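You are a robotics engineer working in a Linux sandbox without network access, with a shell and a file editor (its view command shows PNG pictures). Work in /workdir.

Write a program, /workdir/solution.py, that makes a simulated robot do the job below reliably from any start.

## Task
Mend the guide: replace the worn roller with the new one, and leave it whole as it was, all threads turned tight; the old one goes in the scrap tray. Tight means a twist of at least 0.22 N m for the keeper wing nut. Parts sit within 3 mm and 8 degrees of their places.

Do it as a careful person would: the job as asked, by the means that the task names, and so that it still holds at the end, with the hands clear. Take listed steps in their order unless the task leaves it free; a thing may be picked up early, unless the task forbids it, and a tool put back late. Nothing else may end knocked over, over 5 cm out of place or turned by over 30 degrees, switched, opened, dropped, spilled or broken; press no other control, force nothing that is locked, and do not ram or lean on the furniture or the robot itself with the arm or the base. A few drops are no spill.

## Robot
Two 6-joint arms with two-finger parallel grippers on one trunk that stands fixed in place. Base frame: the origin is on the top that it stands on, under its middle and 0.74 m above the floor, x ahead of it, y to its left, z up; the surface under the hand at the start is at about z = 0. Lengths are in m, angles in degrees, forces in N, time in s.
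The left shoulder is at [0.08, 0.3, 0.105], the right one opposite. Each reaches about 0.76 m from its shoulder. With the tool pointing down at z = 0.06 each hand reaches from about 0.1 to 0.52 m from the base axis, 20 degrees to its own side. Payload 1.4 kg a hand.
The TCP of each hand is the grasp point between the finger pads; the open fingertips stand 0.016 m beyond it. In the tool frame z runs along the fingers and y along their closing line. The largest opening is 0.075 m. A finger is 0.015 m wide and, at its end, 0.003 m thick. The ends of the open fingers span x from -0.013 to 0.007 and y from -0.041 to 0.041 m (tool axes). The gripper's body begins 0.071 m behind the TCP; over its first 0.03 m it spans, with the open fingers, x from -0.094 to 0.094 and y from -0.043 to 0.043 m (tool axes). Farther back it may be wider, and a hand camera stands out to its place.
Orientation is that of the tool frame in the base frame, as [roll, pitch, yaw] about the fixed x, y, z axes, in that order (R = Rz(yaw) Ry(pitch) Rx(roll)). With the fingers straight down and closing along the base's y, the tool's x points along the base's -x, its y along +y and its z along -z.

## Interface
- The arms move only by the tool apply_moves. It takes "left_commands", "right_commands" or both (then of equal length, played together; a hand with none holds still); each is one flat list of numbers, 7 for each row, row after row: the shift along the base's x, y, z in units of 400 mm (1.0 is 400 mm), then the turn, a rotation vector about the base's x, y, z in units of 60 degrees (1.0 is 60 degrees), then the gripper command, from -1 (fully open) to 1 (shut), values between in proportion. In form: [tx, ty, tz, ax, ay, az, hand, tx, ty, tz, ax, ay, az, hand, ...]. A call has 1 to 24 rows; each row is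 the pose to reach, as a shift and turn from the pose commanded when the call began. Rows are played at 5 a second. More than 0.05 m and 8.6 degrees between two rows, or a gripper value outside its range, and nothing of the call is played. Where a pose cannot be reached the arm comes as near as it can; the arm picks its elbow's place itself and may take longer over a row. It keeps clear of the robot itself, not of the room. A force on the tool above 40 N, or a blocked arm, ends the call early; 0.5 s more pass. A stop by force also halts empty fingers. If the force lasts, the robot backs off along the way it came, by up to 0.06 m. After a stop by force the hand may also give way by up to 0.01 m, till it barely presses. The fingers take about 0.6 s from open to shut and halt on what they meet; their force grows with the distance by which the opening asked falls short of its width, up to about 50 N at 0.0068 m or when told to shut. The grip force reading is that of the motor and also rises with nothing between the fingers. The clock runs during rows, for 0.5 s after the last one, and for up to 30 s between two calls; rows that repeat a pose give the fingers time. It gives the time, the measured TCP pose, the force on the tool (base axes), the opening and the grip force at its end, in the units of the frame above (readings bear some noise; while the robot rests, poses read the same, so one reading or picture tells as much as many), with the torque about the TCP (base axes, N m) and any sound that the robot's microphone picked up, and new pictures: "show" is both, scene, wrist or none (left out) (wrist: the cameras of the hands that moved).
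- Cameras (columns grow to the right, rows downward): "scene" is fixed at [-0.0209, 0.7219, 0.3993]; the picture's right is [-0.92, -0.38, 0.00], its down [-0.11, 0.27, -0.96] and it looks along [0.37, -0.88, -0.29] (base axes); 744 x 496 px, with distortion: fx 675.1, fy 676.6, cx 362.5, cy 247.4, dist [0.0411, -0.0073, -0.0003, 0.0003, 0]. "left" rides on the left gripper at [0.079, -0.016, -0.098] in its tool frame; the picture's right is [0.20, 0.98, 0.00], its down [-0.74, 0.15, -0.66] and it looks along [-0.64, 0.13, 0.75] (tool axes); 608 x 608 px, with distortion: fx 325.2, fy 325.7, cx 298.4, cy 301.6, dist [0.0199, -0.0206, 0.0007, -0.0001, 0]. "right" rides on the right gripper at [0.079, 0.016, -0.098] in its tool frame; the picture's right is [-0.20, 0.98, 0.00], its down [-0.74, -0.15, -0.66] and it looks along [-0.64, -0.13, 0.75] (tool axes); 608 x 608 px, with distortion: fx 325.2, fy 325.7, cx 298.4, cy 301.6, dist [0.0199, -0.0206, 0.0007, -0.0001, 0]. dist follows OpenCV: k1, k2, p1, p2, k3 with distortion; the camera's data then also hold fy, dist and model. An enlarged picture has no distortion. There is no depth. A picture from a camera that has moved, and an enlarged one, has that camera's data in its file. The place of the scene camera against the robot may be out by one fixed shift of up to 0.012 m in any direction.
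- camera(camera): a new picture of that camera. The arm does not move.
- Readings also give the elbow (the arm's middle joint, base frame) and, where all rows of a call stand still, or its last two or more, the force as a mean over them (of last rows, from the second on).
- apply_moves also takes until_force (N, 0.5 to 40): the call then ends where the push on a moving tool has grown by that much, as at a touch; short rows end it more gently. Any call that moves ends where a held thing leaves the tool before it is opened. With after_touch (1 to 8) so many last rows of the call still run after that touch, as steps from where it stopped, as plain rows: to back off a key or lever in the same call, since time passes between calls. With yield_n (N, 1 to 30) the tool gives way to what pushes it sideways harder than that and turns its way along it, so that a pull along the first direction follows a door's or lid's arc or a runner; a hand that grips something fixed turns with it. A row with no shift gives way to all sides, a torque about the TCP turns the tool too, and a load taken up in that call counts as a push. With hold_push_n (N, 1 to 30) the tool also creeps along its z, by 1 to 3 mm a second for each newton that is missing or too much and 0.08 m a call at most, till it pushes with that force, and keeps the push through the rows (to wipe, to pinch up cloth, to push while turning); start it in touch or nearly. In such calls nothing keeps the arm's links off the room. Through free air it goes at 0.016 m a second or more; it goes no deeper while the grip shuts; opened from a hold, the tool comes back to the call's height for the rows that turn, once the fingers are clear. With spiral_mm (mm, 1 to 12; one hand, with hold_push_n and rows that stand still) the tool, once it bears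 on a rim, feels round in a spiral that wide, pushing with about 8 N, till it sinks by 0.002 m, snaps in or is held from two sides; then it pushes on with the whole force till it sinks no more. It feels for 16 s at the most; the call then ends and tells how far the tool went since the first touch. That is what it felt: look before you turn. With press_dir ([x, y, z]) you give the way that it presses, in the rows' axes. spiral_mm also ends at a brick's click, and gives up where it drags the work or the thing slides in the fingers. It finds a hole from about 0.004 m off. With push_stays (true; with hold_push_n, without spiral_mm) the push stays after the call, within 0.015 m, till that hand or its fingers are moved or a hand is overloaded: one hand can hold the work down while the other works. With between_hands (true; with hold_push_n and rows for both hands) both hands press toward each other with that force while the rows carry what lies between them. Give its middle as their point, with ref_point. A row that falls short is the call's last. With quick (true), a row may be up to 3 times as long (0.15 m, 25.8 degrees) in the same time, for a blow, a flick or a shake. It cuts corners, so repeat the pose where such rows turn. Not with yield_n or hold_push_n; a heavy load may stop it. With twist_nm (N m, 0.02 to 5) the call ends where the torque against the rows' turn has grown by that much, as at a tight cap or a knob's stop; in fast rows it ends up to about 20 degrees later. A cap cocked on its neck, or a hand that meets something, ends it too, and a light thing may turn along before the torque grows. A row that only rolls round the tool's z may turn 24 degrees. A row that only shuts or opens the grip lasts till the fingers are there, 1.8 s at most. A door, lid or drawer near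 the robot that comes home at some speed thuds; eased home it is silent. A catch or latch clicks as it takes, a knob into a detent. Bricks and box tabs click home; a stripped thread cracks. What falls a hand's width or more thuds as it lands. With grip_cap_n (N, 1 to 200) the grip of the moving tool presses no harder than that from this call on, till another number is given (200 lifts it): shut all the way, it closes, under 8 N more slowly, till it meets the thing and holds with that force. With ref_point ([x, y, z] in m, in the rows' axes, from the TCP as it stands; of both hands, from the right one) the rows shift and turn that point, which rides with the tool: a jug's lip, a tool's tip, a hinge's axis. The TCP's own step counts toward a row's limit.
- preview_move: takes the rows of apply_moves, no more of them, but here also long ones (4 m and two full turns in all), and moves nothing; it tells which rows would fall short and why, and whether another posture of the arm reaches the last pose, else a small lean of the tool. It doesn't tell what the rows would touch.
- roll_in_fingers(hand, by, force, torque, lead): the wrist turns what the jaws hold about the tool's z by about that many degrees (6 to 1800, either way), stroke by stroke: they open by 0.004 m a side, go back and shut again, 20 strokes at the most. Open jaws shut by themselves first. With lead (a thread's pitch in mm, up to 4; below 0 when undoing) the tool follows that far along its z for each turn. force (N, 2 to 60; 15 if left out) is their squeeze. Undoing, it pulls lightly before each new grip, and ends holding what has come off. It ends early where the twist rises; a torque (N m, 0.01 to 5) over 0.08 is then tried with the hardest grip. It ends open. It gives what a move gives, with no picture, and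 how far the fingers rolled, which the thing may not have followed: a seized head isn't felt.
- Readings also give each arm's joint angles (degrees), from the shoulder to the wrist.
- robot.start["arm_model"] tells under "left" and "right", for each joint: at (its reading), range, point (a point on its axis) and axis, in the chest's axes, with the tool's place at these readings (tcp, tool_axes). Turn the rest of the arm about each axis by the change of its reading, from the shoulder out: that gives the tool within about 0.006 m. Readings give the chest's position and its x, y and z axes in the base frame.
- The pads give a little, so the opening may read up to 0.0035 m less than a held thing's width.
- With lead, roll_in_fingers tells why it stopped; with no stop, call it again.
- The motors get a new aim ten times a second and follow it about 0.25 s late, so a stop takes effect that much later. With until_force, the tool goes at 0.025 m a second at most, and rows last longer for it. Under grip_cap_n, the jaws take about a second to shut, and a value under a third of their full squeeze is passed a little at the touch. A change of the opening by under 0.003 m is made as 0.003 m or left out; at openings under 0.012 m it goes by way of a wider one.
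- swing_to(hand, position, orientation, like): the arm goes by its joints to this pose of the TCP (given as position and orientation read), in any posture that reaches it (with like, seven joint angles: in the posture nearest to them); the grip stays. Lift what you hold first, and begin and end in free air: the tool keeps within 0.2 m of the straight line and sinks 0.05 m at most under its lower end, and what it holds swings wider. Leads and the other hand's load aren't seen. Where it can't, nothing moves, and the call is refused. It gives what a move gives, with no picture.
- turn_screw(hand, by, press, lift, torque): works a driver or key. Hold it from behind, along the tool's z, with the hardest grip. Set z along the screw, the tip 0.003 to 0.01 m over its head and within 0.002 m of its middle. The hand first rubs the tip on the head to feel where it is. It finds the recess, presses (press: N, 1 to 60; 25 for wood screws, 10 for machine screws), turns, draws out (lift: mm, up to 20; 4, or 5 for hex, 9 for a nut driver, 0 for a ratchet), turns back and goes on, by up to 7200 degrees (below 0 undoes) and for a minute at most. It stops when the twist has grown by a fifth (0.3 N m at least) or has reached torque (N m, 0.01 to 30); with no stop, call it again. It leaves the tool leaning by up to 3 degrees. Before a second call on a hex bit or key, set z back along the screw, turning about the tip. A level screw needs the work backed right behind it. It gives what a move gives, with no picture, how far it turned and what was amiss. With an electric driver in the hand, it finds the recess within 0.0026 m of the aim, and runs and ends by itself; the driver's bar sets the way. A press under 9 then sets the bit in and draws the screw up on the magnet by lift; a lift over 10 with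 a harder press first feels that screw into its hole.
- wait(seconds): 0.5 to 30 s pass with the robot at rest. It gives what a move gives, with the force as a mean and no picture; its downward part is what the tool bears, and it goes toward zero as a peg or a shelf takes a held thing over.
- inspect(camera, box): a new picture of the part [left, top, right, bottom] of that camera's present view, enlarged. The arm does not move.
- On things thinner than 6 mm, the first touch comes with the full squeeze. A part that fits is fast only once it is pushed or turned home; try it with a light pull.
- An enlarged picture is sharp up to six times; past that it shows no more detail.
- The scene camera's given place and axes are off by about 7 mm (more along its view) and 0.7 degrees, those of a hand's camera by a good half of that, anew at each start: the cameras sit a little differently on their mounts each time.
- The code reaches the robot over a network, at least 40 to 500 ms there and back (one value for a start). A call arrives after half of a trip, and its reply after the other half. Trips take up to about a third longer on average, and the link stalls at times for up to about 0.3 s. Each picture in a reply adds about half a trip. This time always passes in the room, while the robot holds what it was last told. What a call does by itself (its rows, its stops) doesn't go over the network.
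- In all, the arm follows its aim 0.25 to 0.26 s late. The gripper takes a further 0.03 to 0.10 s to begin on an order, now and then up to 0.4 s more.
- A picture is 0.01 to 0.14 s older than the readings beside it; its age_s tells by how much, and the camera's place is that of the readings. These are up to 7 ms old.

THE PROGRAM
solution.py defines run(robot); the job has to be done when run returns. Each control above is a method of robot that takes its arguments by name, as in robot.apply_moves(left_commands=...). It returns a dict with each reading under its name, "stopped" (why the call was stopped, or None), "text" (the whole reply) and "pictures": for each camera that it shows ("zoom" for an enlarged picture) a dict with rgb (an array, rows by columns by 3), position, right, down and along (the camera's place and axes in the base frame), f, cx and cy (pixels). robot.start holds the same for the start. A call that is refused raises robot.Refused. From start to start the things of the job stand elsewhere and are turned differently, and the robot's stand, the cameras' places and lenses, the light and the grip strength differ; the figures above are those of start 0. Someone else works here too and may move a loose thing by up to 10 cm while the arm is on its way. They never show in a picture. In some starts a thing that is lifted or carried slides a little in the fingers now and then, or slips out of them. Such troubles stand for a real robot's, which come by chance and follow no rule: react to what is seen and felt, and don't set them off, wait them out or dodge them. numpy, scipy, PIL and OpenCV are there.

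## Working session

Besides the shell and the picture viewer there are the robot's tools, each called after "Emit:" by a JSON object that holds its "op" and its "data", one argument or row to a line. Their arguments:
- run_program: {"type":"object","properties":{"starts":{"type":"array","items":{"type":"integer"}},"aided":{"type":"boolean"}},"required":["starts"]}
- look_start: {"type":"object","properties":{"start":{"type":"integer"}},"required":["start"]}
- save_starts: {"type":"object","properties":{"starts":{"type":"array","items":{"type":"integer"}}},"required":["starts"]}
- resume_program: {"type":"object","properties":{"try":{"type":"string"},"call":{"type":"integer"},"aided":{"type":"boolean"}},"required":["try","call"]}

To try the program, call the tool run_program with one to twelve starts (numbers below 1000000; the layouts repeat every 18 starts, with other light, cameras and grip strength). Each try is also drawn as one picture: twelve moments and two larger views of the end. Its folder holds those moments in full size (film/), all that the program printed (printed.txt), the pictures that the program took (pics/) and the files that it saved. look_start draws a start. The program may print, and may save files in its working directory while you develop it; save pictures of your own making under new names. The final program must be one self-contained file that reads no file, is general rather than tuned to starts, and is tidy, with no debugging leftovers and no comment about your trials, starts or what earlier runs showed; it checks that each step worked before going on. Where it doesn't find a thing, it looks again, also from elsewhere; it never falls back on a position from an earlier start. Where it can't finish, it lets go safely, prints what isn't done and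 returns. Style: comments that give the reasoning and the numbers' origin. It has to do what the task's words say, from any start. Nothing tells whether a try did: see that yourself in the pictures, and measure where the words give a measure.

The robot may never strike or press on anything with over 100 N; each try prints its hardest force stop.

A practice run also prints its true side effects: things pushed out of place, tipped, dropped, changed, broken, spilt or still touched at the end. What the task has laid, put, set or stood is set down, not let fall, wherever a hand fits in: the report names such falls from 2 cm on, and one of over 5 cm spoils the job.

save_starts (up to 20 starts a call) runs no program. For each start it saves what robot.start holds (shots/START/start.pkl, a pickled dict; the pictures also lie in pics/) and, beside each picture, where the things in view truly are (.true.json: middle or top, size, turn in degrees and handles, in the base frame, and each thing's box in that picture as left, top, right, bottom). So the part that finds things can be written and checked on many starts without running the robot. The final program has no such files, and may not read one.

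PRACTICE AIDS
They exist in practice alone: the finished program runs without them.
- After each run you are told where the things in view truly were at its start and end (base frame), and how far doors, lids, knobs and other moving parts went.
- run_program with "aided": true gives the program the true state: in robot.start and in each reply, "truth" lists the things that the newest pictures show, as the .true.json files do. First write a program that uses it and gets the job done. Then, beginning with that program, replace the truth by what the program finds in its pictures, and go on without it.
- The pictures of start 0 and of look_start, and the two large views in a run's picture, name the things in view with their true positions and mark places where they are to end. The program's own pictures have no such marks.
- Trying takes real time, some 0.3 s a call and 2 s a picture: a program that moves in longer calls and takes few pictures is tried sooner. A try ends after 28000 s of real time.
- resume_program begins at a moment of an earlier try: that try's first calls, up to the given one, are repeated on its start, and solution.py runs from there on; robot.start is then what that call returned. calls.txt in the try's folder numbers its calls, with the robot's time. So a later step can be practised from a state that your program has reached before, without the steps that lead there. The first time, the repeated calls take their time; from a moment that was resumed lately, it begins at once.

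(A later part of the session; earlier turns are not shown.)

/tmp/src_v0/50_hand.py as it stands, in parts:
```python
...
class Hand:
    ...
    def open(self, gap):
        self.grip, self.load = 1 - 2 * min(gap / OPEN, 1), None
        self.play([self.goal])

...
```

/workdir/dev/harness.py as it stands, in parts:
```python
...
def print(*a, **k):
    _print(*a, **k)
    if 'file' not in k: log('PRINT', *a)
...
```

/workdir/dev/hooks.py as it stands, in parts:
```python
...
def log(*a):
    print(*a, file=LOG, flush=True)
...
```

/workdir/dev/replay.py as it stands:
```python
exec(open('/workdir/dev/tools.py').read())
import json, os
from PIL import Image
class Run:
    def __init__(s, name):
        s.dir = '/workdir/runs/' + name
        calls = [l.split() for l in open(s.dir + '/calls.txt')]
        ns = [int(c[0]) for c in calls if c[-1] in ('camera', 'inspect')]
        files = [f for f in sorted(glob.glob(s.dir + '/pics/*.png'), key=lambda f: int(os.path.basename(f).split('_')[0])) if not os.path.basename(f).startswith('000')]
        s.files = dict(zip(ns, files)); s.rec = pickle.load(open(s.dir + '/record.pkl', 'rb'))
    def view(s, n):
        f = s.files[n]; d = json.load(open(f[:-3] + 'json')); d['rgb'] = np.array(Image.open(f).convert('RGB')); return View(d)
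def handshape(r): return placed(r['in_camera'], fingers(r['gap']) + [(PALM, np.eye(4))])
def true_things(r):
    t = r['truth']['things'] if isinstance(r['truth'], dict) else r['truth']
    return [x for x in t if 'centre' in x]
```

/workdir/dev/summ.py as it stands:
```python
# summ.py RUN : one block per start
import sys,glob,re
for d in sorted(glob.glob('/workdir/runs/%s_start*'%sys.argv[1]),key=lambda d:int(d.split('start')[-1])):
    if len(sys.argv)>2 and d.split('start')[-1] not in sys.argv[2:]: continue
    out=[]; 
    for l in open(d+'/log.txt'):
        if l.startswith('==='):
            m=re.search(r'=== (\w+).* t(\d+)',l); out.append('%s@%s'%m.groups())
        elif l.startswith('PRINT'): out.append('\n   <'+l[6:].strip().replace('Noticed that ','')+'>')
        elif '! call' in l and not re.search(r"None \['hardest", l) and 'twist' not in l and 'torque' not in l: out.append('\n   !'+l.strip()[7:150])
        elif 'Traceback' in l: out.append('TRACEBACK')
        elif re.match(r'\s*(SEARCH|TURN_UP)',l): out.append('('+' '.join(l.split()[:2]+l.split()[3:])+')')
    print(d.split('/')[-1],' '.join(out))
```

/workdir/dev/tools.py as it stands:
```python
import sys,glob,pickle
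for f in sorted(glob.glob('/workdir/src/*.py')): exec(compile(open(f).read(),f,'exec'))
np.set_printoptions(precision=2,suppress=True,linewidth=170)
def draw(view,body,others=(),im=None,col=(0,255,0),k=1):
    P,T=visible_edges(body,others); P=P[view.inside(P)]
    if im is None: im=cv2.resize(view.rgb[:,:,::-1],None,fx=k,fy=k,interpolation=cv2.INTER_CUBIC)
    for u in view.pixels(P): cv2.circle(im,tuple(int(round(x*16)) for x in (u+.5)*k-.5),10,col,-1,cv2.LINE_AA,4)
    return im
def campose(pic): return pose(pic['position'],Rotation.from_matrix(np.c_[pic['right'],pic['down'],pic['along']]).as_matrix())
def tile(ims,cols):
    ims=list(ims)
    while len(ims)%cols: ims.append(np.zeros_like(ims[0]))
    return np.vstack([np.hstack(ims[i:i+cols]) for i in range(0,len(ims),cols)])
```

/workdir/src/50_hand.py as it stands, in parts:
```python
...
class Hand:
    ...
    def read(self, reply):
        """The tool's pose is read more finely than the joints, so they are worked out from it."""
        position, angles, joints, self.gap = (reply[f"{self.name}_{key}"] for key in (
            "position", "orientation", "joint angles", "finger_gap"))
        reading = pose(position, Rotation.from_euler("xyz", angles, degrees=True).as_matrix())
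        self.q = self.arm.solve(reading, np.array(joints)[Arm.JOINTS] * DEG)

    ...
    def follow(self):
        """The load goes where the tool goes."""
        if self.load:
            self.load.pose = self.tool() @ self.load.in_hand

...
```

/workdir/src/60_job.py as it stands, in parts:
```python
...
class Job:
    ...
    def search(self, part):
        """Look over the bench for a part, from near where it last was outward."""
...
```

```bash
cd /workdir && f() { grep -v "so far: 1'\]$" $1 | sed 's/true mid.*err/err/;s/moved.*\] (/(/' ; }; f runs/015_start17/log.txt | awk '/SEARCH #322/{p=1} /=== 9/{p=0} p' | grep -E "fit guide #(32|33|36|37)|fit roller #37[45]|fit roller #4[0-9][0-9] 0.[6-9]|PICK|SEARCH" | cut -c1-130 | head -40; python3 - <<'EOF'
exec(open('/workdir/dev/replay.py').read())
R=Run('015_start17')
ims=[R.view(n).rgb[:,:,::-1] for n in (331,337,340,371,374)]+[cv2.imread(glob.glob(R.dir+'/o372_roller*')[0])]
cv2.imwrite('/tmp/m.png',cv2.resize(tile(ims,3),None,fx=.7,fy=.7,interpolation=cv2.INTER_AREA))
EOF
```

```text
SEARCH #322 t792 new roller
  fit guide #327 0.76 v1.0 moved [-14.7 20.3 8.7 | 2.8 -1.0 3.3]
  fit guide #329 0.74 v1.0 moved [0.0 -0.8 1.0 | 0.2 -0.2 0.1]
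    fit guide #331 0.77 v0.7 moved [-3.6 -1.3 0.8 | -0.2 0.3 -0.6]
    fit guide #333 0.77 v0.5 moved [-0.8 -3.1 2.8 | 0.2 0.2 -0.3]
    fit guide #335 0.74 v0.9 moved [-1.4 0.7 2.1 | -0.4 0.2 -0.1]
    fit guide #337 0.79 v0.7 moved [-0.9 -2.2 -1.4 | 0.2 0.1 0.0]
    fit guide #360 0.00 v0.0 moved [0.0 -0.0 -0.0 | 0.0 -0.0 -0.0]
SEARCH #362 t926 new roller
    fit guide #365 0.76 v0.7 moved [0.7 -0.3 -0.6 | -0.2 0.1 -0.2]
    fit guide #367 0.79 v0.5 moved [0.0 -1.7 1.4 | 0.3 0.0 -0.1]
    fit guide #369 0.74 v0.9 moved [-0.6 0.6 1.2 | -0.4 0.1 -0.1]
    fit guide #371 0.79 v0.7 moved [-0.8 -1.4 0.2 | 0.4 0.1 0.2]
    fit guide #374 0.72 v0.5 moved [-1.6 0.7 -0.4 | 0.3 0.1 -0.3]
    fit roller #374 0.59 v1.0 (-319.1 138.8 1.3 yaw 0.3 tilt 13.5) err [-320.0 99.9 -29.3]
    fit roller #374 0.53 v0.8 (-17.8 23.6 19.3 yaw -6.6 tilt 18.8) err [-23.1 -25.1 -11.9]
    fit roller #374 0.62 v1.0 (-298.7 136.1 24.4 yaw 97.7 tilt 87.0) err [-320.5 89.2 -26.5]
    fit roller #374 0.68 v0.9 (13.4 55.4 58.7 yaw 130.7 tilt 103.7) err [-2.4 -3.0 1.5]
    fit roller #374 0.68 v0.4 (31.0 -93.4 38.7 yaw 30.9 tilt 73.9) err [20.3 -31.2 -7.2]
    fit roller #374 0.61 v0.4 (19.3 11.0 56.9 yaw 41.5 tilt 100.6) err [4.9 -16.8 0.8]
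    fit roller #374 0.63 v0.6 (-185.6 90.6 29.7 yaw 83.4 tilt 112.2) err [-205.8 48.8 -30.7]
    fit roller #374 0.50 v1.0 (-143.5 126.1 31.7 yaw 94.2 tilt 103.4) err [-164.8 80.3 -25.4]
    fit roller #374 0.91 v0.3 (2.5 46.7 28.7 yaw -2.9 tilt 0.9) err [2.3 2.4 -1.4]
    fit roller #375 0.74 v0.5 (-228.2 93.8 12.5 yaw 88.3 tilt 65.3) err [-208.3 49.9 -30.3]
SEARCH #375 t965 scrap tray
    fit guide #377 0.77 v0.7 moved [-0.2 -0.4 -0.4 | -0.2 0.2 -0.0]
  PICK #378 t973 left worn roller
  PICK #394 t1017 right worn roller
  fit roller #407 0.74 v0.9 (60.0 -233.1 28.3 yaw 20.9 tilt 0.5) err [2.2 2.0 0.3]
  fit roller #411 0.75 v0.9 (61.5 -231.3 14.0 yaw 19.8 tilt 0.4) err [1.6 3.7 -0.0]
  PICK #413 t1059 left new roller
  SEARCH #416 t1070 new roller
      fit roller #418 0.62 v0.9 (7.3 68.3 30.1 yaw 0.4 tilt 34.9) err [19.9 112.2 -3.9]
      fit roller #420 0.63 v0.5 (37.9 8.9 40.5 yaw 148.5 tilt 84.9) err [26.5 34.2 -9.6]
      fit roller #420 0.63 v0.6 (-4.7 92.1 39.0 yaw 178.7 tilt 84.0) err [-5.1 114.3 -10.7]
      fit roller #420 0.81 v0.1 (14.8 48.3 38.9 yaw -0.4 tilt 14.1) err [10.0 89.8 8.2]
      fit roller #422 0.62 v0.9 (-41.5 476.1 29.2 yaw 67.8 tilt 103.7) err [-61.3 528.1 -28.0]
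      fit roller #425 0.69 v0.4 (8.9 -80.8 25.9 yaw 143.7 tilt 79.5) err [-3.9 -54.2 -22.1]
      fit roller #425 0.62 v0.6 (-9.3 -65.1 45.9 yaw 150.4 tilt 89.4) err [-20.1 -40.2 -5.9]
      fit roller #425 0.64 v0.6 (-16.6 -60.8 50.7 yaw 150.4 tilt 89.4) err [-27.5 -35.9 -1.0]
```

View /tmp/m.png

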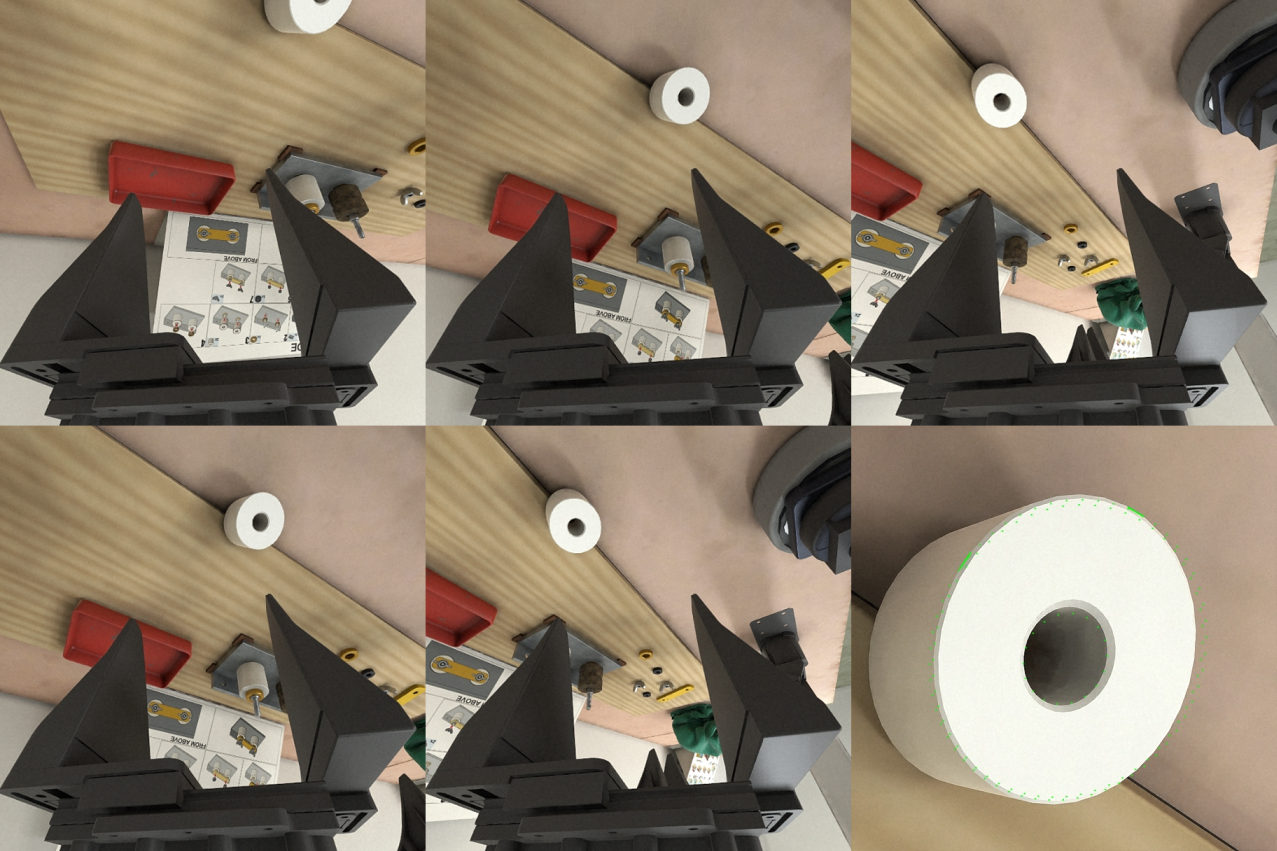

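```bash
cd /workdir && f() { grep -v "so far: 1'\]$" $1 | sed 's/ moved.*\] (/ (/; s/ F \[.*gap/ gap/; s/ sag.*//' ; }; for s in 1 3 9 11 14 17; do echo "--- $s"; f runs/015_start$s/log.txt | awk '/left the tool/{print prev2; print prev; p=1; next} p&&/fit /{last=$0} p&&/-> True/{print last; p=0} p&&/SPOT/{print} {prev2=prev; prev=$0}' | cut -c1-170; done; f runs/015_start1/log.txt | grep -B8 "no way" | grep -v "fit guide" | cut -c1-170
```

```text
--- 1
    pick rows 0 yaw -0.1 lag [-2.8 -0.6 1.1 | -0.3 0.2 -0.1] #239 t 721 gap 20.1 gf 53 
    LIFT #239 t721 left collar
  SPOT #243 t734 left collar [0.3 -44.2]
    fit collar #245 0.76 v0.9 (0.1 -43.6 91.9 yaw 0.2 tilt 0.1) true mid [-1.0 -43.0 96.0] yaw -68 tilt 0 err [1.1 -0.6 -0.1]
    LIFT #426 t1262 left collar
THREAD_ON #426 t1262 left (0.0 -44.0 92.0 yaw 0.0 tilt 0.0)
  SPOT #430 t1274 left collar [0.0 -44.0]
  SPOT #435 t1284 left collar [30.0 -90.0]
  SPOT #440 t1295 left collar [30.0 90.0]
    fit collar #442 0.59 v0.4 (40.8 47.1 33.1 yaw 148.2 tilt 89.9) true mid [-88.0 179.0 14.0] yaw -112 tilt 0 err [126.7 -135.3 19.1]
    LIFT #507 t1481 left wing nut
THREAD_ON #507 t1481 left (0.0 -44.0 107.7 yaw -44.8 tilt 0.0)
  SPOT #511 t1492 left wing nut [-51.4 252.1]
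    fit nut #513 0.78 v1.0 (-45.8 249.8 10.7 yaw 3.9 tilt 0.4) true mid [-45.0 249.0 21.0] yaw 4 tilt 0 err [-0.7 0.9 0.7]
--- 3
    LIFT #382 t1030 left collar
THREAD_ON #382 t1030 left (0.0 44.0 92.0 yaw 0.0 tilt 0.0)
  SPOT #386 t1041 left collar [0.0 44.0]
    fit collar #388 0.65 v1.0 (-8.4 250.7 10.1 yaw 0.4 tilt 0.1) true mid [-9.0 250.0 14.0] yaw -37 tilt 0 err [0.6 0.7 0.1]
--- 9
    LIFT #318 t779 left washer
THREAD_ON #318 t779 left (0.0 44.0 74.0 yaw -38.8 tilt 0.0)
  SPOT #322 t790 left washer [0.0 44.0]
  SPOT #327 t797 left washer [30.0 90.0]
    fit washer #329 0.70 v1.0 (71.9 293.8 11.8 yaw 0.7 tilt 0.3) true mid [75.0 294.0 14.0] yaw -42 tilt 0 err [-3.1 -0.2 1.8]
--- 11
    LIFT #394 t1087 left collar
THREAD_ON #394 t1087 left (0.0 44.0 92.0 yaw -0.0 tilt 0.0)
  SPOT #398 t1098 left collar [0.0 44.0]
    fit collar #400 0.62 v1.0 (-78.3 190.2 9.8 yaw 1.3 tilt 0.1) true mid [-79.0 191.0 14.0] yaw -59 tilt 0 err [0.7 -0.8 -0.2]
--- 14
    LIFT #478 t1162 left wing nut
THREAD_ON #478 t1162 left (0.0 44.0 107.7 yaw -31.6 tilt 0.0)
  SPOT #482 t1172 left wing nut [-12.9 196.0]
    fit nut #484 0.78 v1.0 (-5.2 195.3 10.8 yaw 159.1 tilt 0.3) true mid [-4.0 194.0 21.0] yaw -21 tilt 0 err [-1.2 1.3 0.8]
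--- 17
TAKE #119 t298 left wing nut
SET_DOWN #119 t298 left (-15.0 195.0 10.0 yaw -5.9 tilt 0.0)
  SPOT #123 t313 left wing nut [0.0 44.0]
    fit nut #125 0.82 v1.0 (-17.5 194.1 10.7 yaw 14.2 tilt 0.0) true mid [-17.0 194.0 21.0] yaw 14 tilt 0 err [-0.5 0.1 0.7]
    pick rows 0 yaw -89.9 lag [-0.4 -0.0 -0.5 | 0.1 0.1 0.0] #279 t 693 gap 27.2 gf 50 
    LIFT #279 t693 left keeper plate
  SPOT #283 t705 left keeper plate [-0.1 0.5]
  SPOT #288 t713 left keeper plate [30.0 90.0]
    fit plate #290 0.79 v0.9 (-0.4 0.8 84.5 yaw -89.5 tilt 0.4) true mid [0.0 0.0 88.0] yaw -90 tilt 0 err [-0.4 0.7 0.5]
    let_go rows 1 yaw 18.1 lag [-0.1 0.4 0.1 | -0.0 0.0 0.1] #325 t 969 gap 44.8 gf 51 
    slide tip [-14.8 -223.8 68.5] miss [0.0 0.1 -1.6 | -0.0 0.1 -0.0] #326 t 972 gap 58.5 gf 0
  fit roller #327 0.72 v0.9 (-13.7 -223.6 13.9 yaw 18.0 tilt 0.5) true mid [-17.0 -225.0 36.0] yaw -119 tilt 0 err [3.5 1.4 -0.1]
fit tray #328 0.95 v0.6 (-14.1 -225.0 10.9 yaw 6.1 tilt 0.7) true mid [-17.0 -226.0 24.0] yaw 6 tilt 0 err [3.1 1.0 0.9]
play_steps rows 1 yaw 18.1 lag [0.2 0.1 -1.4 | -0.0 0.1 -0.0] #329 t 975 gap 58.5 gf 0 
=== 8 put on the new roller #329 t975 real 2017
TAKE #329 t975 left new roller
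  PICK #329 t975 right new roller
PRINT Noticed that there is no way to take hold of the new roller.
--
    fit collar #441 0.70 v0.7 (-0.5 -38.3 104.6 yaw 120.7 tilt 86.4) true mid [-88.0 179.0 14.0] yaw -112 tilt 0 err [84.0 -219.3 90.8]
    fit collar #441 0.41 v1.5 (2.0 -46.4 108.4 yaw 2.0 tilt 32.6) true mid [-88.0 179.0 14.0] yaw -112 tilt 0 err [92.1 -225.7 97.7]
    fit collar #442 0.59 v0.4 (40.8 47.1 33.1 yaw 148.2 tilt 89.9) true mid [-88.0 179.0 14.0] yaw -112 tilt 0 err [126.7 -135.3 19.1]
  -> True
TAKE #442 t1295 left collar
  PICK #442 t1295 right collar
    WITHDRAW #442 t1295
      settle tip [-42.0 275.6 165.5] miss [0.9 -0.3 0.0 | 0.1 -0.1 0.1] #443 t 1303 gap 74.9 gf 0
PRINT Noticed that there is no way to take hold of the collar.
```

```bash
cd /workdir
f() { grep -v "so far: 1'\]$" $1 | sed 's/ moved.*\] (/ (/; s/ F \[.*gap/ gap/; s/ sag.*//' ; }; f runs/015_start1/log.txt | awk '/SEARCH #295/{p=1} /=== 9/{p=0} p' | grep -E "SPOT|->|PICK|SEARCH|SET_DOWN|PRINT|fit roller #[0-9]+ 0\.[7-9]|fit roller #30[56]" | cut -c1-165 | head -40; python3 dev/summ.py 015 1 | head -2; f runs/015_start1/log.txt | awk '/=== 2/{p=1} /=== 3/{p=0} p' | grep -E "^ *(settle|turn|fit nut|comes_off|->)" | cut -c1-140 | sed -n '1,24p'
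```

```text
SEARCH #295 t876 new roller
  SPOT #303 t905 right new roller [-30.0 -200.0]
    fit roller #304 0.71 v0.3 (57.3 11.8 44.9 yaw 54.0 tilt 87.9) true mid [0.0 44.0 52.0] yaw -90 tilt 0 err [39.5 -19.3 -6.3]
    fit roller #304 0.92 v0.3 (1.9 46.9 28.3 yaw -2.4 tilt 0.4) true mid [0.0 44.0 52.0] yaw -90 tilt 0 err [2.0 2.8 -1.7]
  -> False
  SPOT #305 t913 right new roller [30.0 -270.0]
    fit roller #306 0.75 v0.6 (155.2 -200.5 34.8 yaw 13.4 tilt 82.5) true mid [0.0 -44.0 52.0] yaw -90 tilt 0 err [150.2 -135.3 -14.4]
    fit roller #306 0.53 v1.0 (50.9 -86.8 44.8 yaw 48.8 tilt 89.2) true mid [0.0 -44.0 52.0] yaw -90 tilt 0 err [34.4 -28.3 -6.9]
    fit roller #306 0.36 v1.0 (22.6 -316.2 38.6 yaw 5.7 tilt 91.4) true mid [-155.0 -225.0 32.0] yaw 125 tilt 0 err [175.4 -69.3 6.0]
    fit roller #306 0.48 v1.0 (24.1 -276.9 29.5 yaw 6.3 tilt 93.2) true mid [-155.0 -225.0 32.0] yaw 125 tilt 0 err [176.7 -30.1 -3.7]
    fit roller #306 0.47 v1.0 (18.6 -277.2 34.3 yaw 6.2 tilt 93.2) true mid [-155.0 -225.0 32.0] yaw 125 tilt 0 err [171.2 -30.4 1.1]
    fit roller #306 0.55 v0.6 (139.8 -204.1 34.7 yaw 10.8 tilt 83.5) true mid [0.0 -44.0 52.0] yaw -90 tilt 0 err [135.7 -138.6 -14.8]
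    fit roller #306 0.39 v1.0 (32.1 -125.0 39.9 yaw 179.7 tilt 104.7) true mid [0.0 -44.0 52.0] yaw -90 tilt 0 err [32.1 -102.3 -17.7]
    fit roller #306 0.40 v1.0 (39.2 -319.0 32.0 yaw 6.1 tilt 93.9) true mid [-155.0 -225.0 32.0] yaw 125 tilt 0 err [191.9 -72.2 -1.5]
  -> True
SEARCH #307 t913 scrap tray
  SPOT #308 t922 right scrap tray [-30.0 -200.0]
  -> True
  PICK #310 t922 right worn roller
    fit roller #314 0.70 v0.9 (-0.5 44.6 29.1 yaw 48.0 tilt 1.0) true mid [0.0 44.0 52.0] yaw -90 tilt 0 err [-0.2 0.6 -0.9]
SET_DOWN #321 t958 right (-15.3 -225.3 14.0 yaw 18.0 tilt 0.0)
  fit roller #323 0.70 v0.9 (-16.2 -225.5 23.3 yaw 17.6 tilt 0.4) true mid [-20.0 -226.0 45.0] yaw -118 tilt 1 err [3.9 0.7 0.3]
  fit roller #327 0.72 v0.9 (-13.7 -223.6 13.9 yaw 18.0 tilt 0.5) true mid [-17.0 -225.0 36.0] yaw -119 tilt 0 err [3.5 1.4 -0.1]
  PICK #329 t975 right new roller
PRINT Noticed that there is no way to take hold of the new roller.
SEARCH #331 t981 new roller
  SPOT #332 t985 right new roller [157.3 -200.7]
  -> False
  SPOT #334 t993 right new roller [30.0 -270.0]
  -> False
  SPOT #336 t1001 right new roller [30.0 -90.0]
  -> False
  SPOT #339 t1011 right new roller [30.0 -450.0]
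  -> False
  SPOT #342 t1024 left new roller [30.0 90.0]
  -> False
  SPOT #345 t1037 right new roller [-200.0 -270.0]
    fit roller #346 0.85 v1.0 (-154.4 -225.1 12.1 yaw 0.1 tilt 0.2) true mid [-155.0 -225.0 32.0] yaw 125 tilt 0 err [0.7 -0.1 2.1]
    fit roller #347 0.75 v1.0 (-154.0 -224.7 10.6 yaw -0.9 tilt 0.6) true mid [-155.0 -225.0 32.0] yaw 125 tilt 0 err [1.2 0.3 0.6]
  -> True
015_start1 0@0 1@40 2@281 3@648 4@688 
   !240 stopped in row 7 (left hand): the held thing left the tool; the commanded pose is now the measured one ['stopped in row 7 (left hand): the  
  settle tip [0.5 -45.1 124.1] miss [-0.0 -0.5 -6.5 | 0.5 0.4 0.3] #97 t 290 gap 62.3 gf 0
  settle tip [-0.3 -42.6 135.3] miss [-0.9 2.0 4.7 | -0.4 -0.3 -0.4] #98 t 293 gap 62.3 gf 0
  settle tip [0.6 -45.1 133.2] miss [0.0 -0.6 2.6 | -0.4 -0.5 -0.3] #99 t 297 gap 62.3 gf 0
  settle tip [1.2 -44.2 130.2] miss [0.7 0.4 -0.4 | -0.0 -0.0 -0.1] #100 t 300 gap 62.3 gf 0
  fit nut #102 0.76 v1.0 (-0.3 -43.7 100.4 yaw -89.8 tilt 0.1) true mid [0.0 -44.0 111.0] yaw -90 tilt 0 err [-0.3 0.3 0.4]
settle tip [1.6 -44.7 108.4] miss [1.4 -0.5 3.5 | -0.2 -0.2 0.1] #104 t 310 gap 62.3 gf 0
settle tip [-0.0 -45.2 105.7] miss [-0.3 -1.0 0.8 | -0.0 0.0 -0.1] #105 t 314 gap 62.3 gf 0
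fit nut #107 0.82 v1.0 (-0.1 -43.5 100.3 yaw -89.9 tilt 0.0) true mid [0.0 -44.0 111.0] yaw -90 tilt 0 err [-0.1 0.5 0.3]
turn rows 7 yaw 42.9 lag [-1.0 0.8 1.7 | 0.8 -1.0 -5.2] #108 t 319 gap 17.5 gf 12 
settle tip [0.5 -43.2 108.3] miss [0.3 1.0 3.0 | -0.3 -0.2 0.2] #109 t 325 gap 61.9 gf 0
settle tip [0.3 -43.7 105.2] miss [0.0 0.5 -0.2 | -0.1 0.1 0.0] #110 t 329 gap 61.9 gf 0
fit nut #112 0.79 v1.0 (0.2 -43.8 100.5 yaw 26.0 tilt 0.1) true mid [0.0 -44.0 111.0] yaw 26 tilt 0 err [0.2 0.2 0.5]
settle tip [-0.4 -45.0 102.2] miss [-0.7 -0.8 -2.8 | 0.4 0.3 -0.4] #113 t 337 gap 61.9 gf 0
settle tip [-1.6 -43.5 106.6] miss [-1.8 0.7 1.6 | 0.0 -0.2 0.2] #114 t 340 gap 61.9 gf 0
settle tip [-0.3 -44.6 100.2] miss [-0.5 -0.4 -4.7 | 0.3 0.3 0.0] #115 t 344 gap 61.9 gf 0
settle tip [-0.1 -43.9 101.3] miss [-0.4 0.3 -3.6 | 0.4 0.3 -0.0] #116 t 347 gap 61.9 gf 0
turn rows 2 yaw 44.6 lag [-1.6 0.2 -3.0 | 0.7 0.3 -3.6] #117 t 350 gap 18.6 gf 25 
settle tip [-0.1 -43.8 111.8] miss [-0.4 0.4 6.7 | -0.5 -0.6 0.1] #118 t 356 gap 61.6 gf 0
settle tip [0.4 -44.7 103.3] miss [0.2 -0.5 -1.7 | 0.0 0.3 -0.0] #119 t 359 gap 61.6 gf 0
fit nut #121 0.81 v1.0 (0.6 -43.3 100.4 yaw 46.3 tilt 0.0) true mid [0.0 -44.0 111.0] yaw 46 tilt 0 err [0.6 0.7 0.4]
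turn rows 9 yaw 42.7 lag [-1.3 0.9 -1.8 | 0.8 -0.4 -5.4] #122 t 365 gap 18.2 gf 21 
settle tip [0.4 -44.4 106.1] miss [0.2 -0.2 0.5 | -0.1 0.0 0.0] #123 t 372 gap 61.6 gf 0
fit nut #125 0.80 v1.0 (0.7 -43.2 100.6 yaw 50.2 tilt 0.1) true mid [0.0 -44.0 112.0] yaw -130 tilt 0 err [0.7 0.8 -0.4]
turn rows 9 yaw 42.8 lag [-1.5 0.9 0.7 | 0.6 -0.5 -5.3] #126 t 378 gap 17.9 gf 18 
```

```bash
cd /workdir && python3 - <<'EOF'
import glob,re,numpy as np,collections
S=collections.defaultdict(list); P=collections.Counter()
for f in glob.glob('/workdir/runs/015_*/log.txt'):
    ctx={}; prev=''
    for l in open(f):
        d=(len(l)-len(l.lstrip()))//2; w=l.split()
        if not w: continue
        if w[0].isupper() and w[0]!='PRINT': ctx[d]=w[0]
        m=re.search(r'fit (\w+) #\d+ ([\d.]+) v([\d.]+).*err \[(.*)\]',l)
        c=ctx.get(d-1,'top') if d else 'top'
        if m and c!='SPOT':
            e=np.array(m[4].split(),float); S[m[1],c].append((float(m[2]),float(m[3]),np.hypot(*e[:2]),abs(e[2])))
        if w[0]=='->' and ctx.get(d)=='PASS_LEDGE': P[w[1],prev]+=1
        prev=w[0]
for k in sorted(S):
    s=np.array(S[k]); print('%-7s %-10s n%3d score'%(*k,len(s)),np.percentile(s[:,0],[0,10,50]).round(2),'seen',np.percentile(s[:,1],[0,10,50]).round(2),'xy',np.percentile(s[:,2],[50,90]).round(1),'z',np.percentile(s[:,3],[50,90]).round(1))
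print(P)
EOF
grep -h -B3 -- "-> False" runs/015_*/log.txt | grep pass_ledge | sed 's/ F \[.*//' | head
```

```text
collar  PICK       n 52 score [0.59 0.65 0.7 ] seen [0.9 0.9 1. ] xy [0.9 2.1] z [0.4 0.7]
collar  SET_DOWN   n 48 score [0.6  0.63 0.68] seen [0.7 0.9 1. ] xy [1.8 3. ] z [0.5 1.4]
collar  THREAD_ON  n 25 score [0.63 0.63 0.68] seen [0.7  0.84 0.9 ] xy [0.5 1.5] z [0.2 0.8]
collar  top        n 24 score [0.68 0.69 0.74] seen [0.9 0.9 0.9] xy [0.7 1.2] z [0.2 0.6]
nut     APPROACH   n 49 score [0.67 0.72 0.78] seen [1. 1. 1.] xy [0.4 0.7] z [0.5 1.2]
nut     PICK       n 26 score [0.72 0.74 0.78] seen [1. 1. 1.] xy [1.8 4.3] z [0.4 0.8]
nut     SET_DOWN   n 49 score [0.3  0.66 0.77] seen [0.8 0.9 0.9] xy [1.8 4.2] z [0.5 1.1]
nut     THREAD_ON  n 24 score [0.72 0.74 0.8 ] seen [0.9 0.9 0.9] xy [0.9 1.4] z [0.6 0.9]
nut     top        n751 score [0.46 0.72 0.78] seen [1. 1. 1.] xy [0.4 1.2] z [0.4 0.8]
plate   PICK       n 25 score [0.63 0.65 0.72] seen [0.8 0.9 1. ] xy [0.6 3.3] z [0.5 1.3]
plate   SET_DOWN   n 24 score [0.56 0.61 0.66] seen [0.7 0.8 1. ] xy [2.9 4.9] z [0.8 2.3]
plate   THREAD_ON  n 12 score [0.57 0.6  0.68] seen [0.7  0.71 0.8 ] xy [0.7 1.4] z [1.  1.5]
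plate   top        n 12 score [0.72 0.72 0.76] seen [0.9 0.9 0.9] xy [0.6 1.3] z [0.6 1. ]
roller  PICK       n 38 score [0.11 0.67 0.71] seen [0.9 0.9 1. ] xy [1.7 3.5] z [1.  3.4]
roller  SET_DOWN   n 40 score [0.64 0.67 0.71] seen [0.8 0.9 1. ] xy [3.1 6.2] z [1.3 2.8]
roller  THREAD_ON  n 16 score [0.64 0.66 0.7 ] seen [0.9 0.9 1. ] xy [0.9 2. ] z [0.3 0.8]
roller  top        n 12 score [0.65 0.67 0.74] seen [0.9 0.9 0.9] xy [0.6 1.7] z [0.2 0.7]
tray    top        n 24 score [0.76 0.81 0.88] seen [0.5 0.8 0.9] xy [3.3 6.3] z [1.8 2.9]
washer  PICK       n 26 score [0.06 0.66 0.72] seen [0.9 0.9 1. ] xy [1.  4.2] z [1.2 1.6]
washer  SET_DOWN   n 24 score [0.61 0.64 0.7 ] seen [0.9 0.9 1. ] xy [1.3 2.2] z [0.9 1.7]
washer  THREAD_ON  n 14 score [0.64 0.65 0.7 ] seen [0.9 0.9 0.9] xy [0.9 1.4] z [0.6 1. ]
washer  top        n 12 score [0.65 0.68 0.74] seen [0.9 0.9 0.9] xy [1.  1.6] z [1.  1.2]
Counter({('True', 'slide'): 88, ('True', 'pass_ledge'): 30, ('False', 'pass_ledge'): 3})
    pass_ledge tip [0.5 -44.6 115.7] miss [0.4 -0.4 3.5 | -0.7 -0.3 -0.2] #464 t 1366
    pass_ledge tip [-1.1 44.2 86.2] miss [-0.7 0.1 3.6 | -0.4 -0.2 -0.2] #344 t 844
    pass_ledge tip [-1.7 44.4 85.7] miss [-1.3 0.3 3.1 | -0.5 -0.2 -0.3] #352 t 866
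```

```bash
cd /workdir && wc -l src/*.py && cat src/10_geometry.py src/20_shapes.py
```

```text
   90 src/10_geometry.py
  167 src/20_shapes.py
  210 src/30_vision.py
  109 src/40_arm.py
  242 src/50_hand.py
  699 src/60_job.py
 1517 total
import itertools
from functools import partial

import cv2
import numpy as np
from scipy.spatial import ConvexHull
from scipy.spatial.transform import Rotation

MM = 0.001
DEG = np.pi / 180
UP = np.array([0.0, 0.0, 1.0])


# ---------------------------------------------------------------- geometry
# Poses are 4 x 4 matrices. A twist is a shift followed by a rotation vector.

def pose(position=(0, 0, 0), rotation=None):
    T = np.eye(4)
    T[:3, 3] = position
    if rotation is not None:
        T[:3, :3] = rotation
    return T


def inverse(T):
    return pose(-T[:3, :3].T @ T[:3, 3], T[:3, :3].T)


def carry(T, points):
    return np.asarray(points) @ T[:3, :3].T + T[:3, 3]


def rot(vector):
    return Rotation.from_rotvec(vector).as_matrix()


def rotvec(R):
    return Rotation.from_matrix(R).as_rotvec()


def yawed(angle):
    return rot(UP * angle)


def unit(v):
    return v / np.linalg.norm(v, axis=-1, keepdims=True)


def wrap(angle, period=2 * np.pi):
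    return (angle + period / 2) % period - period / 2


def at(x=0, y=0, z=0, yaw=0):
    """A level pose, from millimetres."""
    return pose(np.array([x, y, z]) * MM, yawed(yaw))


def shifted(T, shift):
    return pose(T[:3, 3] + shift, T[:3, :3])


def raised(T, height):
    return shifted(T, UP * height)


def turned(T, vector, centre):
    R = rot(vector)
    return pose(centre - R @ centre, R) @ T


def twist(start, end):
    return np.r_[end[:3, 3] - start[:3, 3], rotvec(end[:3, :3] @ start[:3, :3].T)]


def twisted(T, step):
    return pose(T[:3, 3] + step[:3], rot(step[3:]) @ T[:3, :3])


def heading(T):
    return np.arctan2(T[1, 0], T[0, 0])


def tilt(T):
    return np.arccos(np.clip(T[2, 2], -1, 1))


def spread(a, b, step):
    count = max(1, round(abs(b - a) / step))
    return a + (b - a) * (np.arange(count) + 0.5) / count


# ------------------------------------------------------------------ shapes

class Solid:
    """A convex piece of a part, which shows edges and hides what lies behind it.

    edges holds samples of [point, tangent, normal of one face, normal of the other];
    side is the (radius, bottom, top, step) of a round wall about the z axis.
    """

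    def __init__(self, corners, edges=(), side=None):
        self.corners = np.asarray(corners)
        self.planes = np.unique(ConvexHull(corners).equations.round(7), axis=0)
        self.edges = np.concatenate([np.zeros((0, 4, 3)), *edges])
        self.side = side

    def outline(self, eye):
        """Points and tangents of the edges that face the eye."""
        sight = unit(eye - self.edges[:, 0])
        facing = np.einsum("ij,ikj->ik", sight, self.edges[:, 2:]).max(1) > 0.03
        points, tangents = [self.edges[facing, 0]], [self.edges[facing, 1]]
        distance = np.hypot(eye[0], eye[1])
        if self.side and distance > 1.05 * self.side[0]:
            radius, *span = self.side
            heights = spread(*span)[:, None] * UP
            for sign in (-1, 1):
                angle = np.arctan2(eye[1], eye[0]) + sign * np.arccos(radius / distance)
                points.append(heights + [radius * np.cos(angle), radius * np.sin(angle), 0])
                tangents.append(np.tile(UP, (len(heights), 1)))
        return np.concatenate(points), np.concatenate(tangents)

    def clearance(self, points):
        """A lower bound of the points' distance from the solid."""
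        return (points @ self.planes[:, :3].T + self.planes[:, 3]).max(-1)

    def hides(self, points, eye, margin):
        """Whether the line of sight to each point cuts the solid, grown by margin."""
        a = points @ self.planes[:, :3].T + self.planes[:, 3] - margin
        b = eye @ self.planes[:, :3].T + self.planes[:, 3] - margin
        cut = a / np.where(a == b, 1, a - b)
        enter = np.where(a > 0, np.where(b < 0, cut, 2), 0).max(1)
        leave = np.where(b > 0, np.where(a < 0, cut, -1), 1).min(1)
        return enter < leave


def circle(radius, z, faces, step, centre=(0, 0)):
    """Edge samples round the z axis; faces are two normals as (outward, upward)."""
    angle = spread(0, 2 * np.pi, step / radius)
    out = np.c_[np.cos(angle), np.sin(angle), 0 * angle]
    return np.stack([out * radius + [*centre, z], np.cross(UP, out),
                     *[out * r + UP * u for r, u in faces]], 1)


def mouths(radius, height, step, centre=(0, 0)):
    """The two rims of a through hole."""
    return [circle(radius, z, [(0, way)] * 2, step, centre) for z, way in ((0, -1), (height, 1))]


def cylinder(radius, height, chamfer, bore=0, step=1.5):
    """From millimetres; bore is the radius of the hole's mouth."""
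    r, h, c, bore, step = np.array([radius, height, chamfer, bore, step]) * MM
    profile = [(r - c, 0), (r, c), (r, h - c), (r - c, h)]
    faces = [(0, -1), (0.707, -0.707), (1, 0), (0.707, 0.707), (0, 1)]
    edges = [circle(*profile[i], faces[i:i + 2], step) for i in range(4)]
    if bore:
        edges += mouths(bore, h, step)
    corners = [(r * np.cos(a), r * np.sin(a), z) for a in spread(0, 2 * np.pi, 0.4) for z in (0, h)]
    return Solid(corners, edges, (r, c, h - c, step))


def prism(outline, bottom, top, step=3, rounded=False, more_edges=()):
    """From millimetres; the outline runs anticlockwise. Rounded corners show no edge."""
    outline, bottom, top, step = np.array(outline) * MM, bottom * MM, top * MM, step * MM
    outline = np.c_[outline, np.zeros(len(outline))]
    sides = np.roll(outline, -1, 0) - outline
    along = unit(sides)
    out = np.cross(along, UP)
    edges = []
    for i, corner in enumerate(outline):
        for z, face in ((bottom, -UP), (top, UP)):
            edges += [[corner + along[i] * s + UP * z, along[i], out[i], face]
                      for s in spread(0, np.linalg.norm(sides[i]), step)]
        if not rounded:
            edges += [[corner + UP * z, UP, out[i - 1], out[i]] for z in spread(bottom, top, step)]
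    return Solid(np.r_[outline + UP * bottom, outline + UP * top], [np.array(edges), *more_edges])


def block(x0, x1, y0, y1, bottom, top, step=4):
    return prism([(x0, y0), (x1, y0), (x1, y1), (x0, y1)], bottom, top, step)


def rounded_outline(half_x, half_y, radius):
    return [(sx * (half_x - radius) + radius * np.cos(a), sy * (half_y - radius) + radius * np.sin(a))
            for k, (sx, sy) in enumerate([(1, 1), (-1, 1), (-1, -1), (1, -1)])
            for a in np.linspace(k, k + 1, 5) * np.pi / 2]


def placed(T, body):
    """A body is a list of (solid, pose)."""
    return [(solid, T @ place) for solid, place in body]


# The world frame is the guide's own: its origin lies on the bench midway between the two
# posts, x points to the bracket's upright wall, y along the posts. All sizes are those of
# the guide's parts; a part's origin is the middle of its underside.
BOARD = 10 * MM
POST_Y = 44 * MM
STUD_TOP = 113 * MM
WING = [(7.5, 2), (15, 5), (20, 13), (20, 19), (17, 22), (13, 21), (7.5, 12)]

BRACKET = [(block(-42, 52, -90, 90, 10, 22), at()), (block(44, 52, -90, 90, 22, 50), at())]
for _y in (-44, 44):
    BRACKET += [(cylinder(6, 62, 0.3, step=2), at(0, _y, 22)),
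                (cylinder(4, 30, 1.2, step=1), at(0, _y, 83))]

WASHER = [(cylinder(13.9, 8, 0.65, 7), at())]
ROLLER = [(cylinder(23.1, 44, 0.65, 7, step=2.5), at())]
COLLAR = [(cylinder(11, 8, 0.65, 5), at())]
PLATE = [(prism(rounded_outline(62, 14, 8), 0, 8, 2.5, True,
                mouths(5 * MM, 8 * MM, 1.5 * MM, (POST_Y, 0))
                + mouths(5 * MM, 8 * MM, 1.5 * MM, (-POST_Y, 0))), at())]
NUT = [(cylinder(9, 12, 0.65, 4.95), at())] + [
    (prism(WING, -2.25, 2.25, 1.5), pose(rotation=yawed(a) @ rot([np.pi / 2, 0, 0]))) for a in (0, np.pi)]
# What points down when a nut has fallen over: it lies on its hub and one wing, or on its hub's rim and both.
NUT_SIDES = [(0.34, 0.94, 0), (-0.34, 0.94, 0), (0, 0.83, 0.56)]
# The tray is of one colour, so only its outer edges show; its floor and walls are bare solids.
TRAY = [(Solid(block(-80, 80, -50, 50, 0, 4).corners, [prism(rounded_outline(84, 54, 8), 0, 27, 4, True).edges]), at())]
TRAY += [(Solid(wall.corners), at(yaw=a))
         for wall in (block(-80, 80, 51, 54, 0, 27), block(81, 84, -50, 50, 0, 27)) for a in (0, np.pi)]
# The guide stands in corner blocks on a board, and that on the bench.
GROUND = [(block(-175, 145, -430, 430, 0, 10, 100), at()), (block(-330, 145, -600, 600, -10, 0, 100), at())]

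# One finger in the tool's axes, in millimetres, with y counted outward from its pad.
FINGER_TIP = [(-3.6, 0, 16), (7, 0, 15.5), (7.3, 2.9, 15), (-3.6, 2.9, 16)]
FINGER_KNEE = [(-30, 0, -11.5), (8, 0, -11.5), (6.8, 7.7, -11.5), (-30, 7.7, -11.5)]
FINGER_ROOT = [(-70, 1, -58), (10, 1, -58), (8, 25, -58), (-70, 25, -58)]
PAD_EDGES = [((7, 0, 15.5), (-3.6, 0, 16)), ((-3.6, 0, 16), (-17, 0, 2.4)),
             ((-17, 0, 2.4), (-47, 2.2, -29.5))]
BACK_EDGES = [((7.3, 2.9, 15), (6.8, 7.7, -11.5)), ((6.8, 7.7, -11.5), (7.5, 20, -43))]


def finger(side):
    """The finger on the tool's +y or -y side, as two convex pieces."""
    scale = np.array([1, side, 1]) * MM
    edges = []
    for lines, face in ((PAD_EDGES, [0, -side, 0]), (BACK_EDGES, [1, 0, 0])):
        for a, b in np.array(lines) * scale:
            edges += [[a + (b - a) * s, unit(b - a), face, face] for s in np.linspace(0.1, 0.9, 14)]
    return [Solid(np.array(FINGER_TIP + FINGER_KNEE) * scale, [np.array(edges)]),
            Solid(np.array(FINGER_KNEE + FINGER_ROOT) * scale)]


FINGERS = {side: finger(side) for side in (-1, 1)}
PALM = Solid(np.array(list(itertools.product((-94, 14), (-60, 60), (-110, -58)))) * MM)


def fingers(gap):
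    return [(solid, pose((0, side * gap / 2, 0))) for side in FINGERS for solid in FINGERS[side]]


def hull(gap):
    """Points all over the fingers, the gripper's body and the camera, in the tool's axes."""
    rings = np.array([FINGER_TIP, FINGER_KNEE, FINGER_ROOT])
    rings = np.concatenate([np.linspace(a, b, 6) for a, b in zip(rings, rings[1:])])
    one = np.linspace(rings, np.roll(rings, 1, 1), 4, endpoint=False).reshape(-1, 3) * MM + [0, gap / 2, 0]
    body = itertools.product(np.linspace(-94, 94, 11), np.linspace(-43, 43, 6), (-71, -101))
    return np.r_[one, one * [1, -1, 1], np.array(list(body)) * MM]
```

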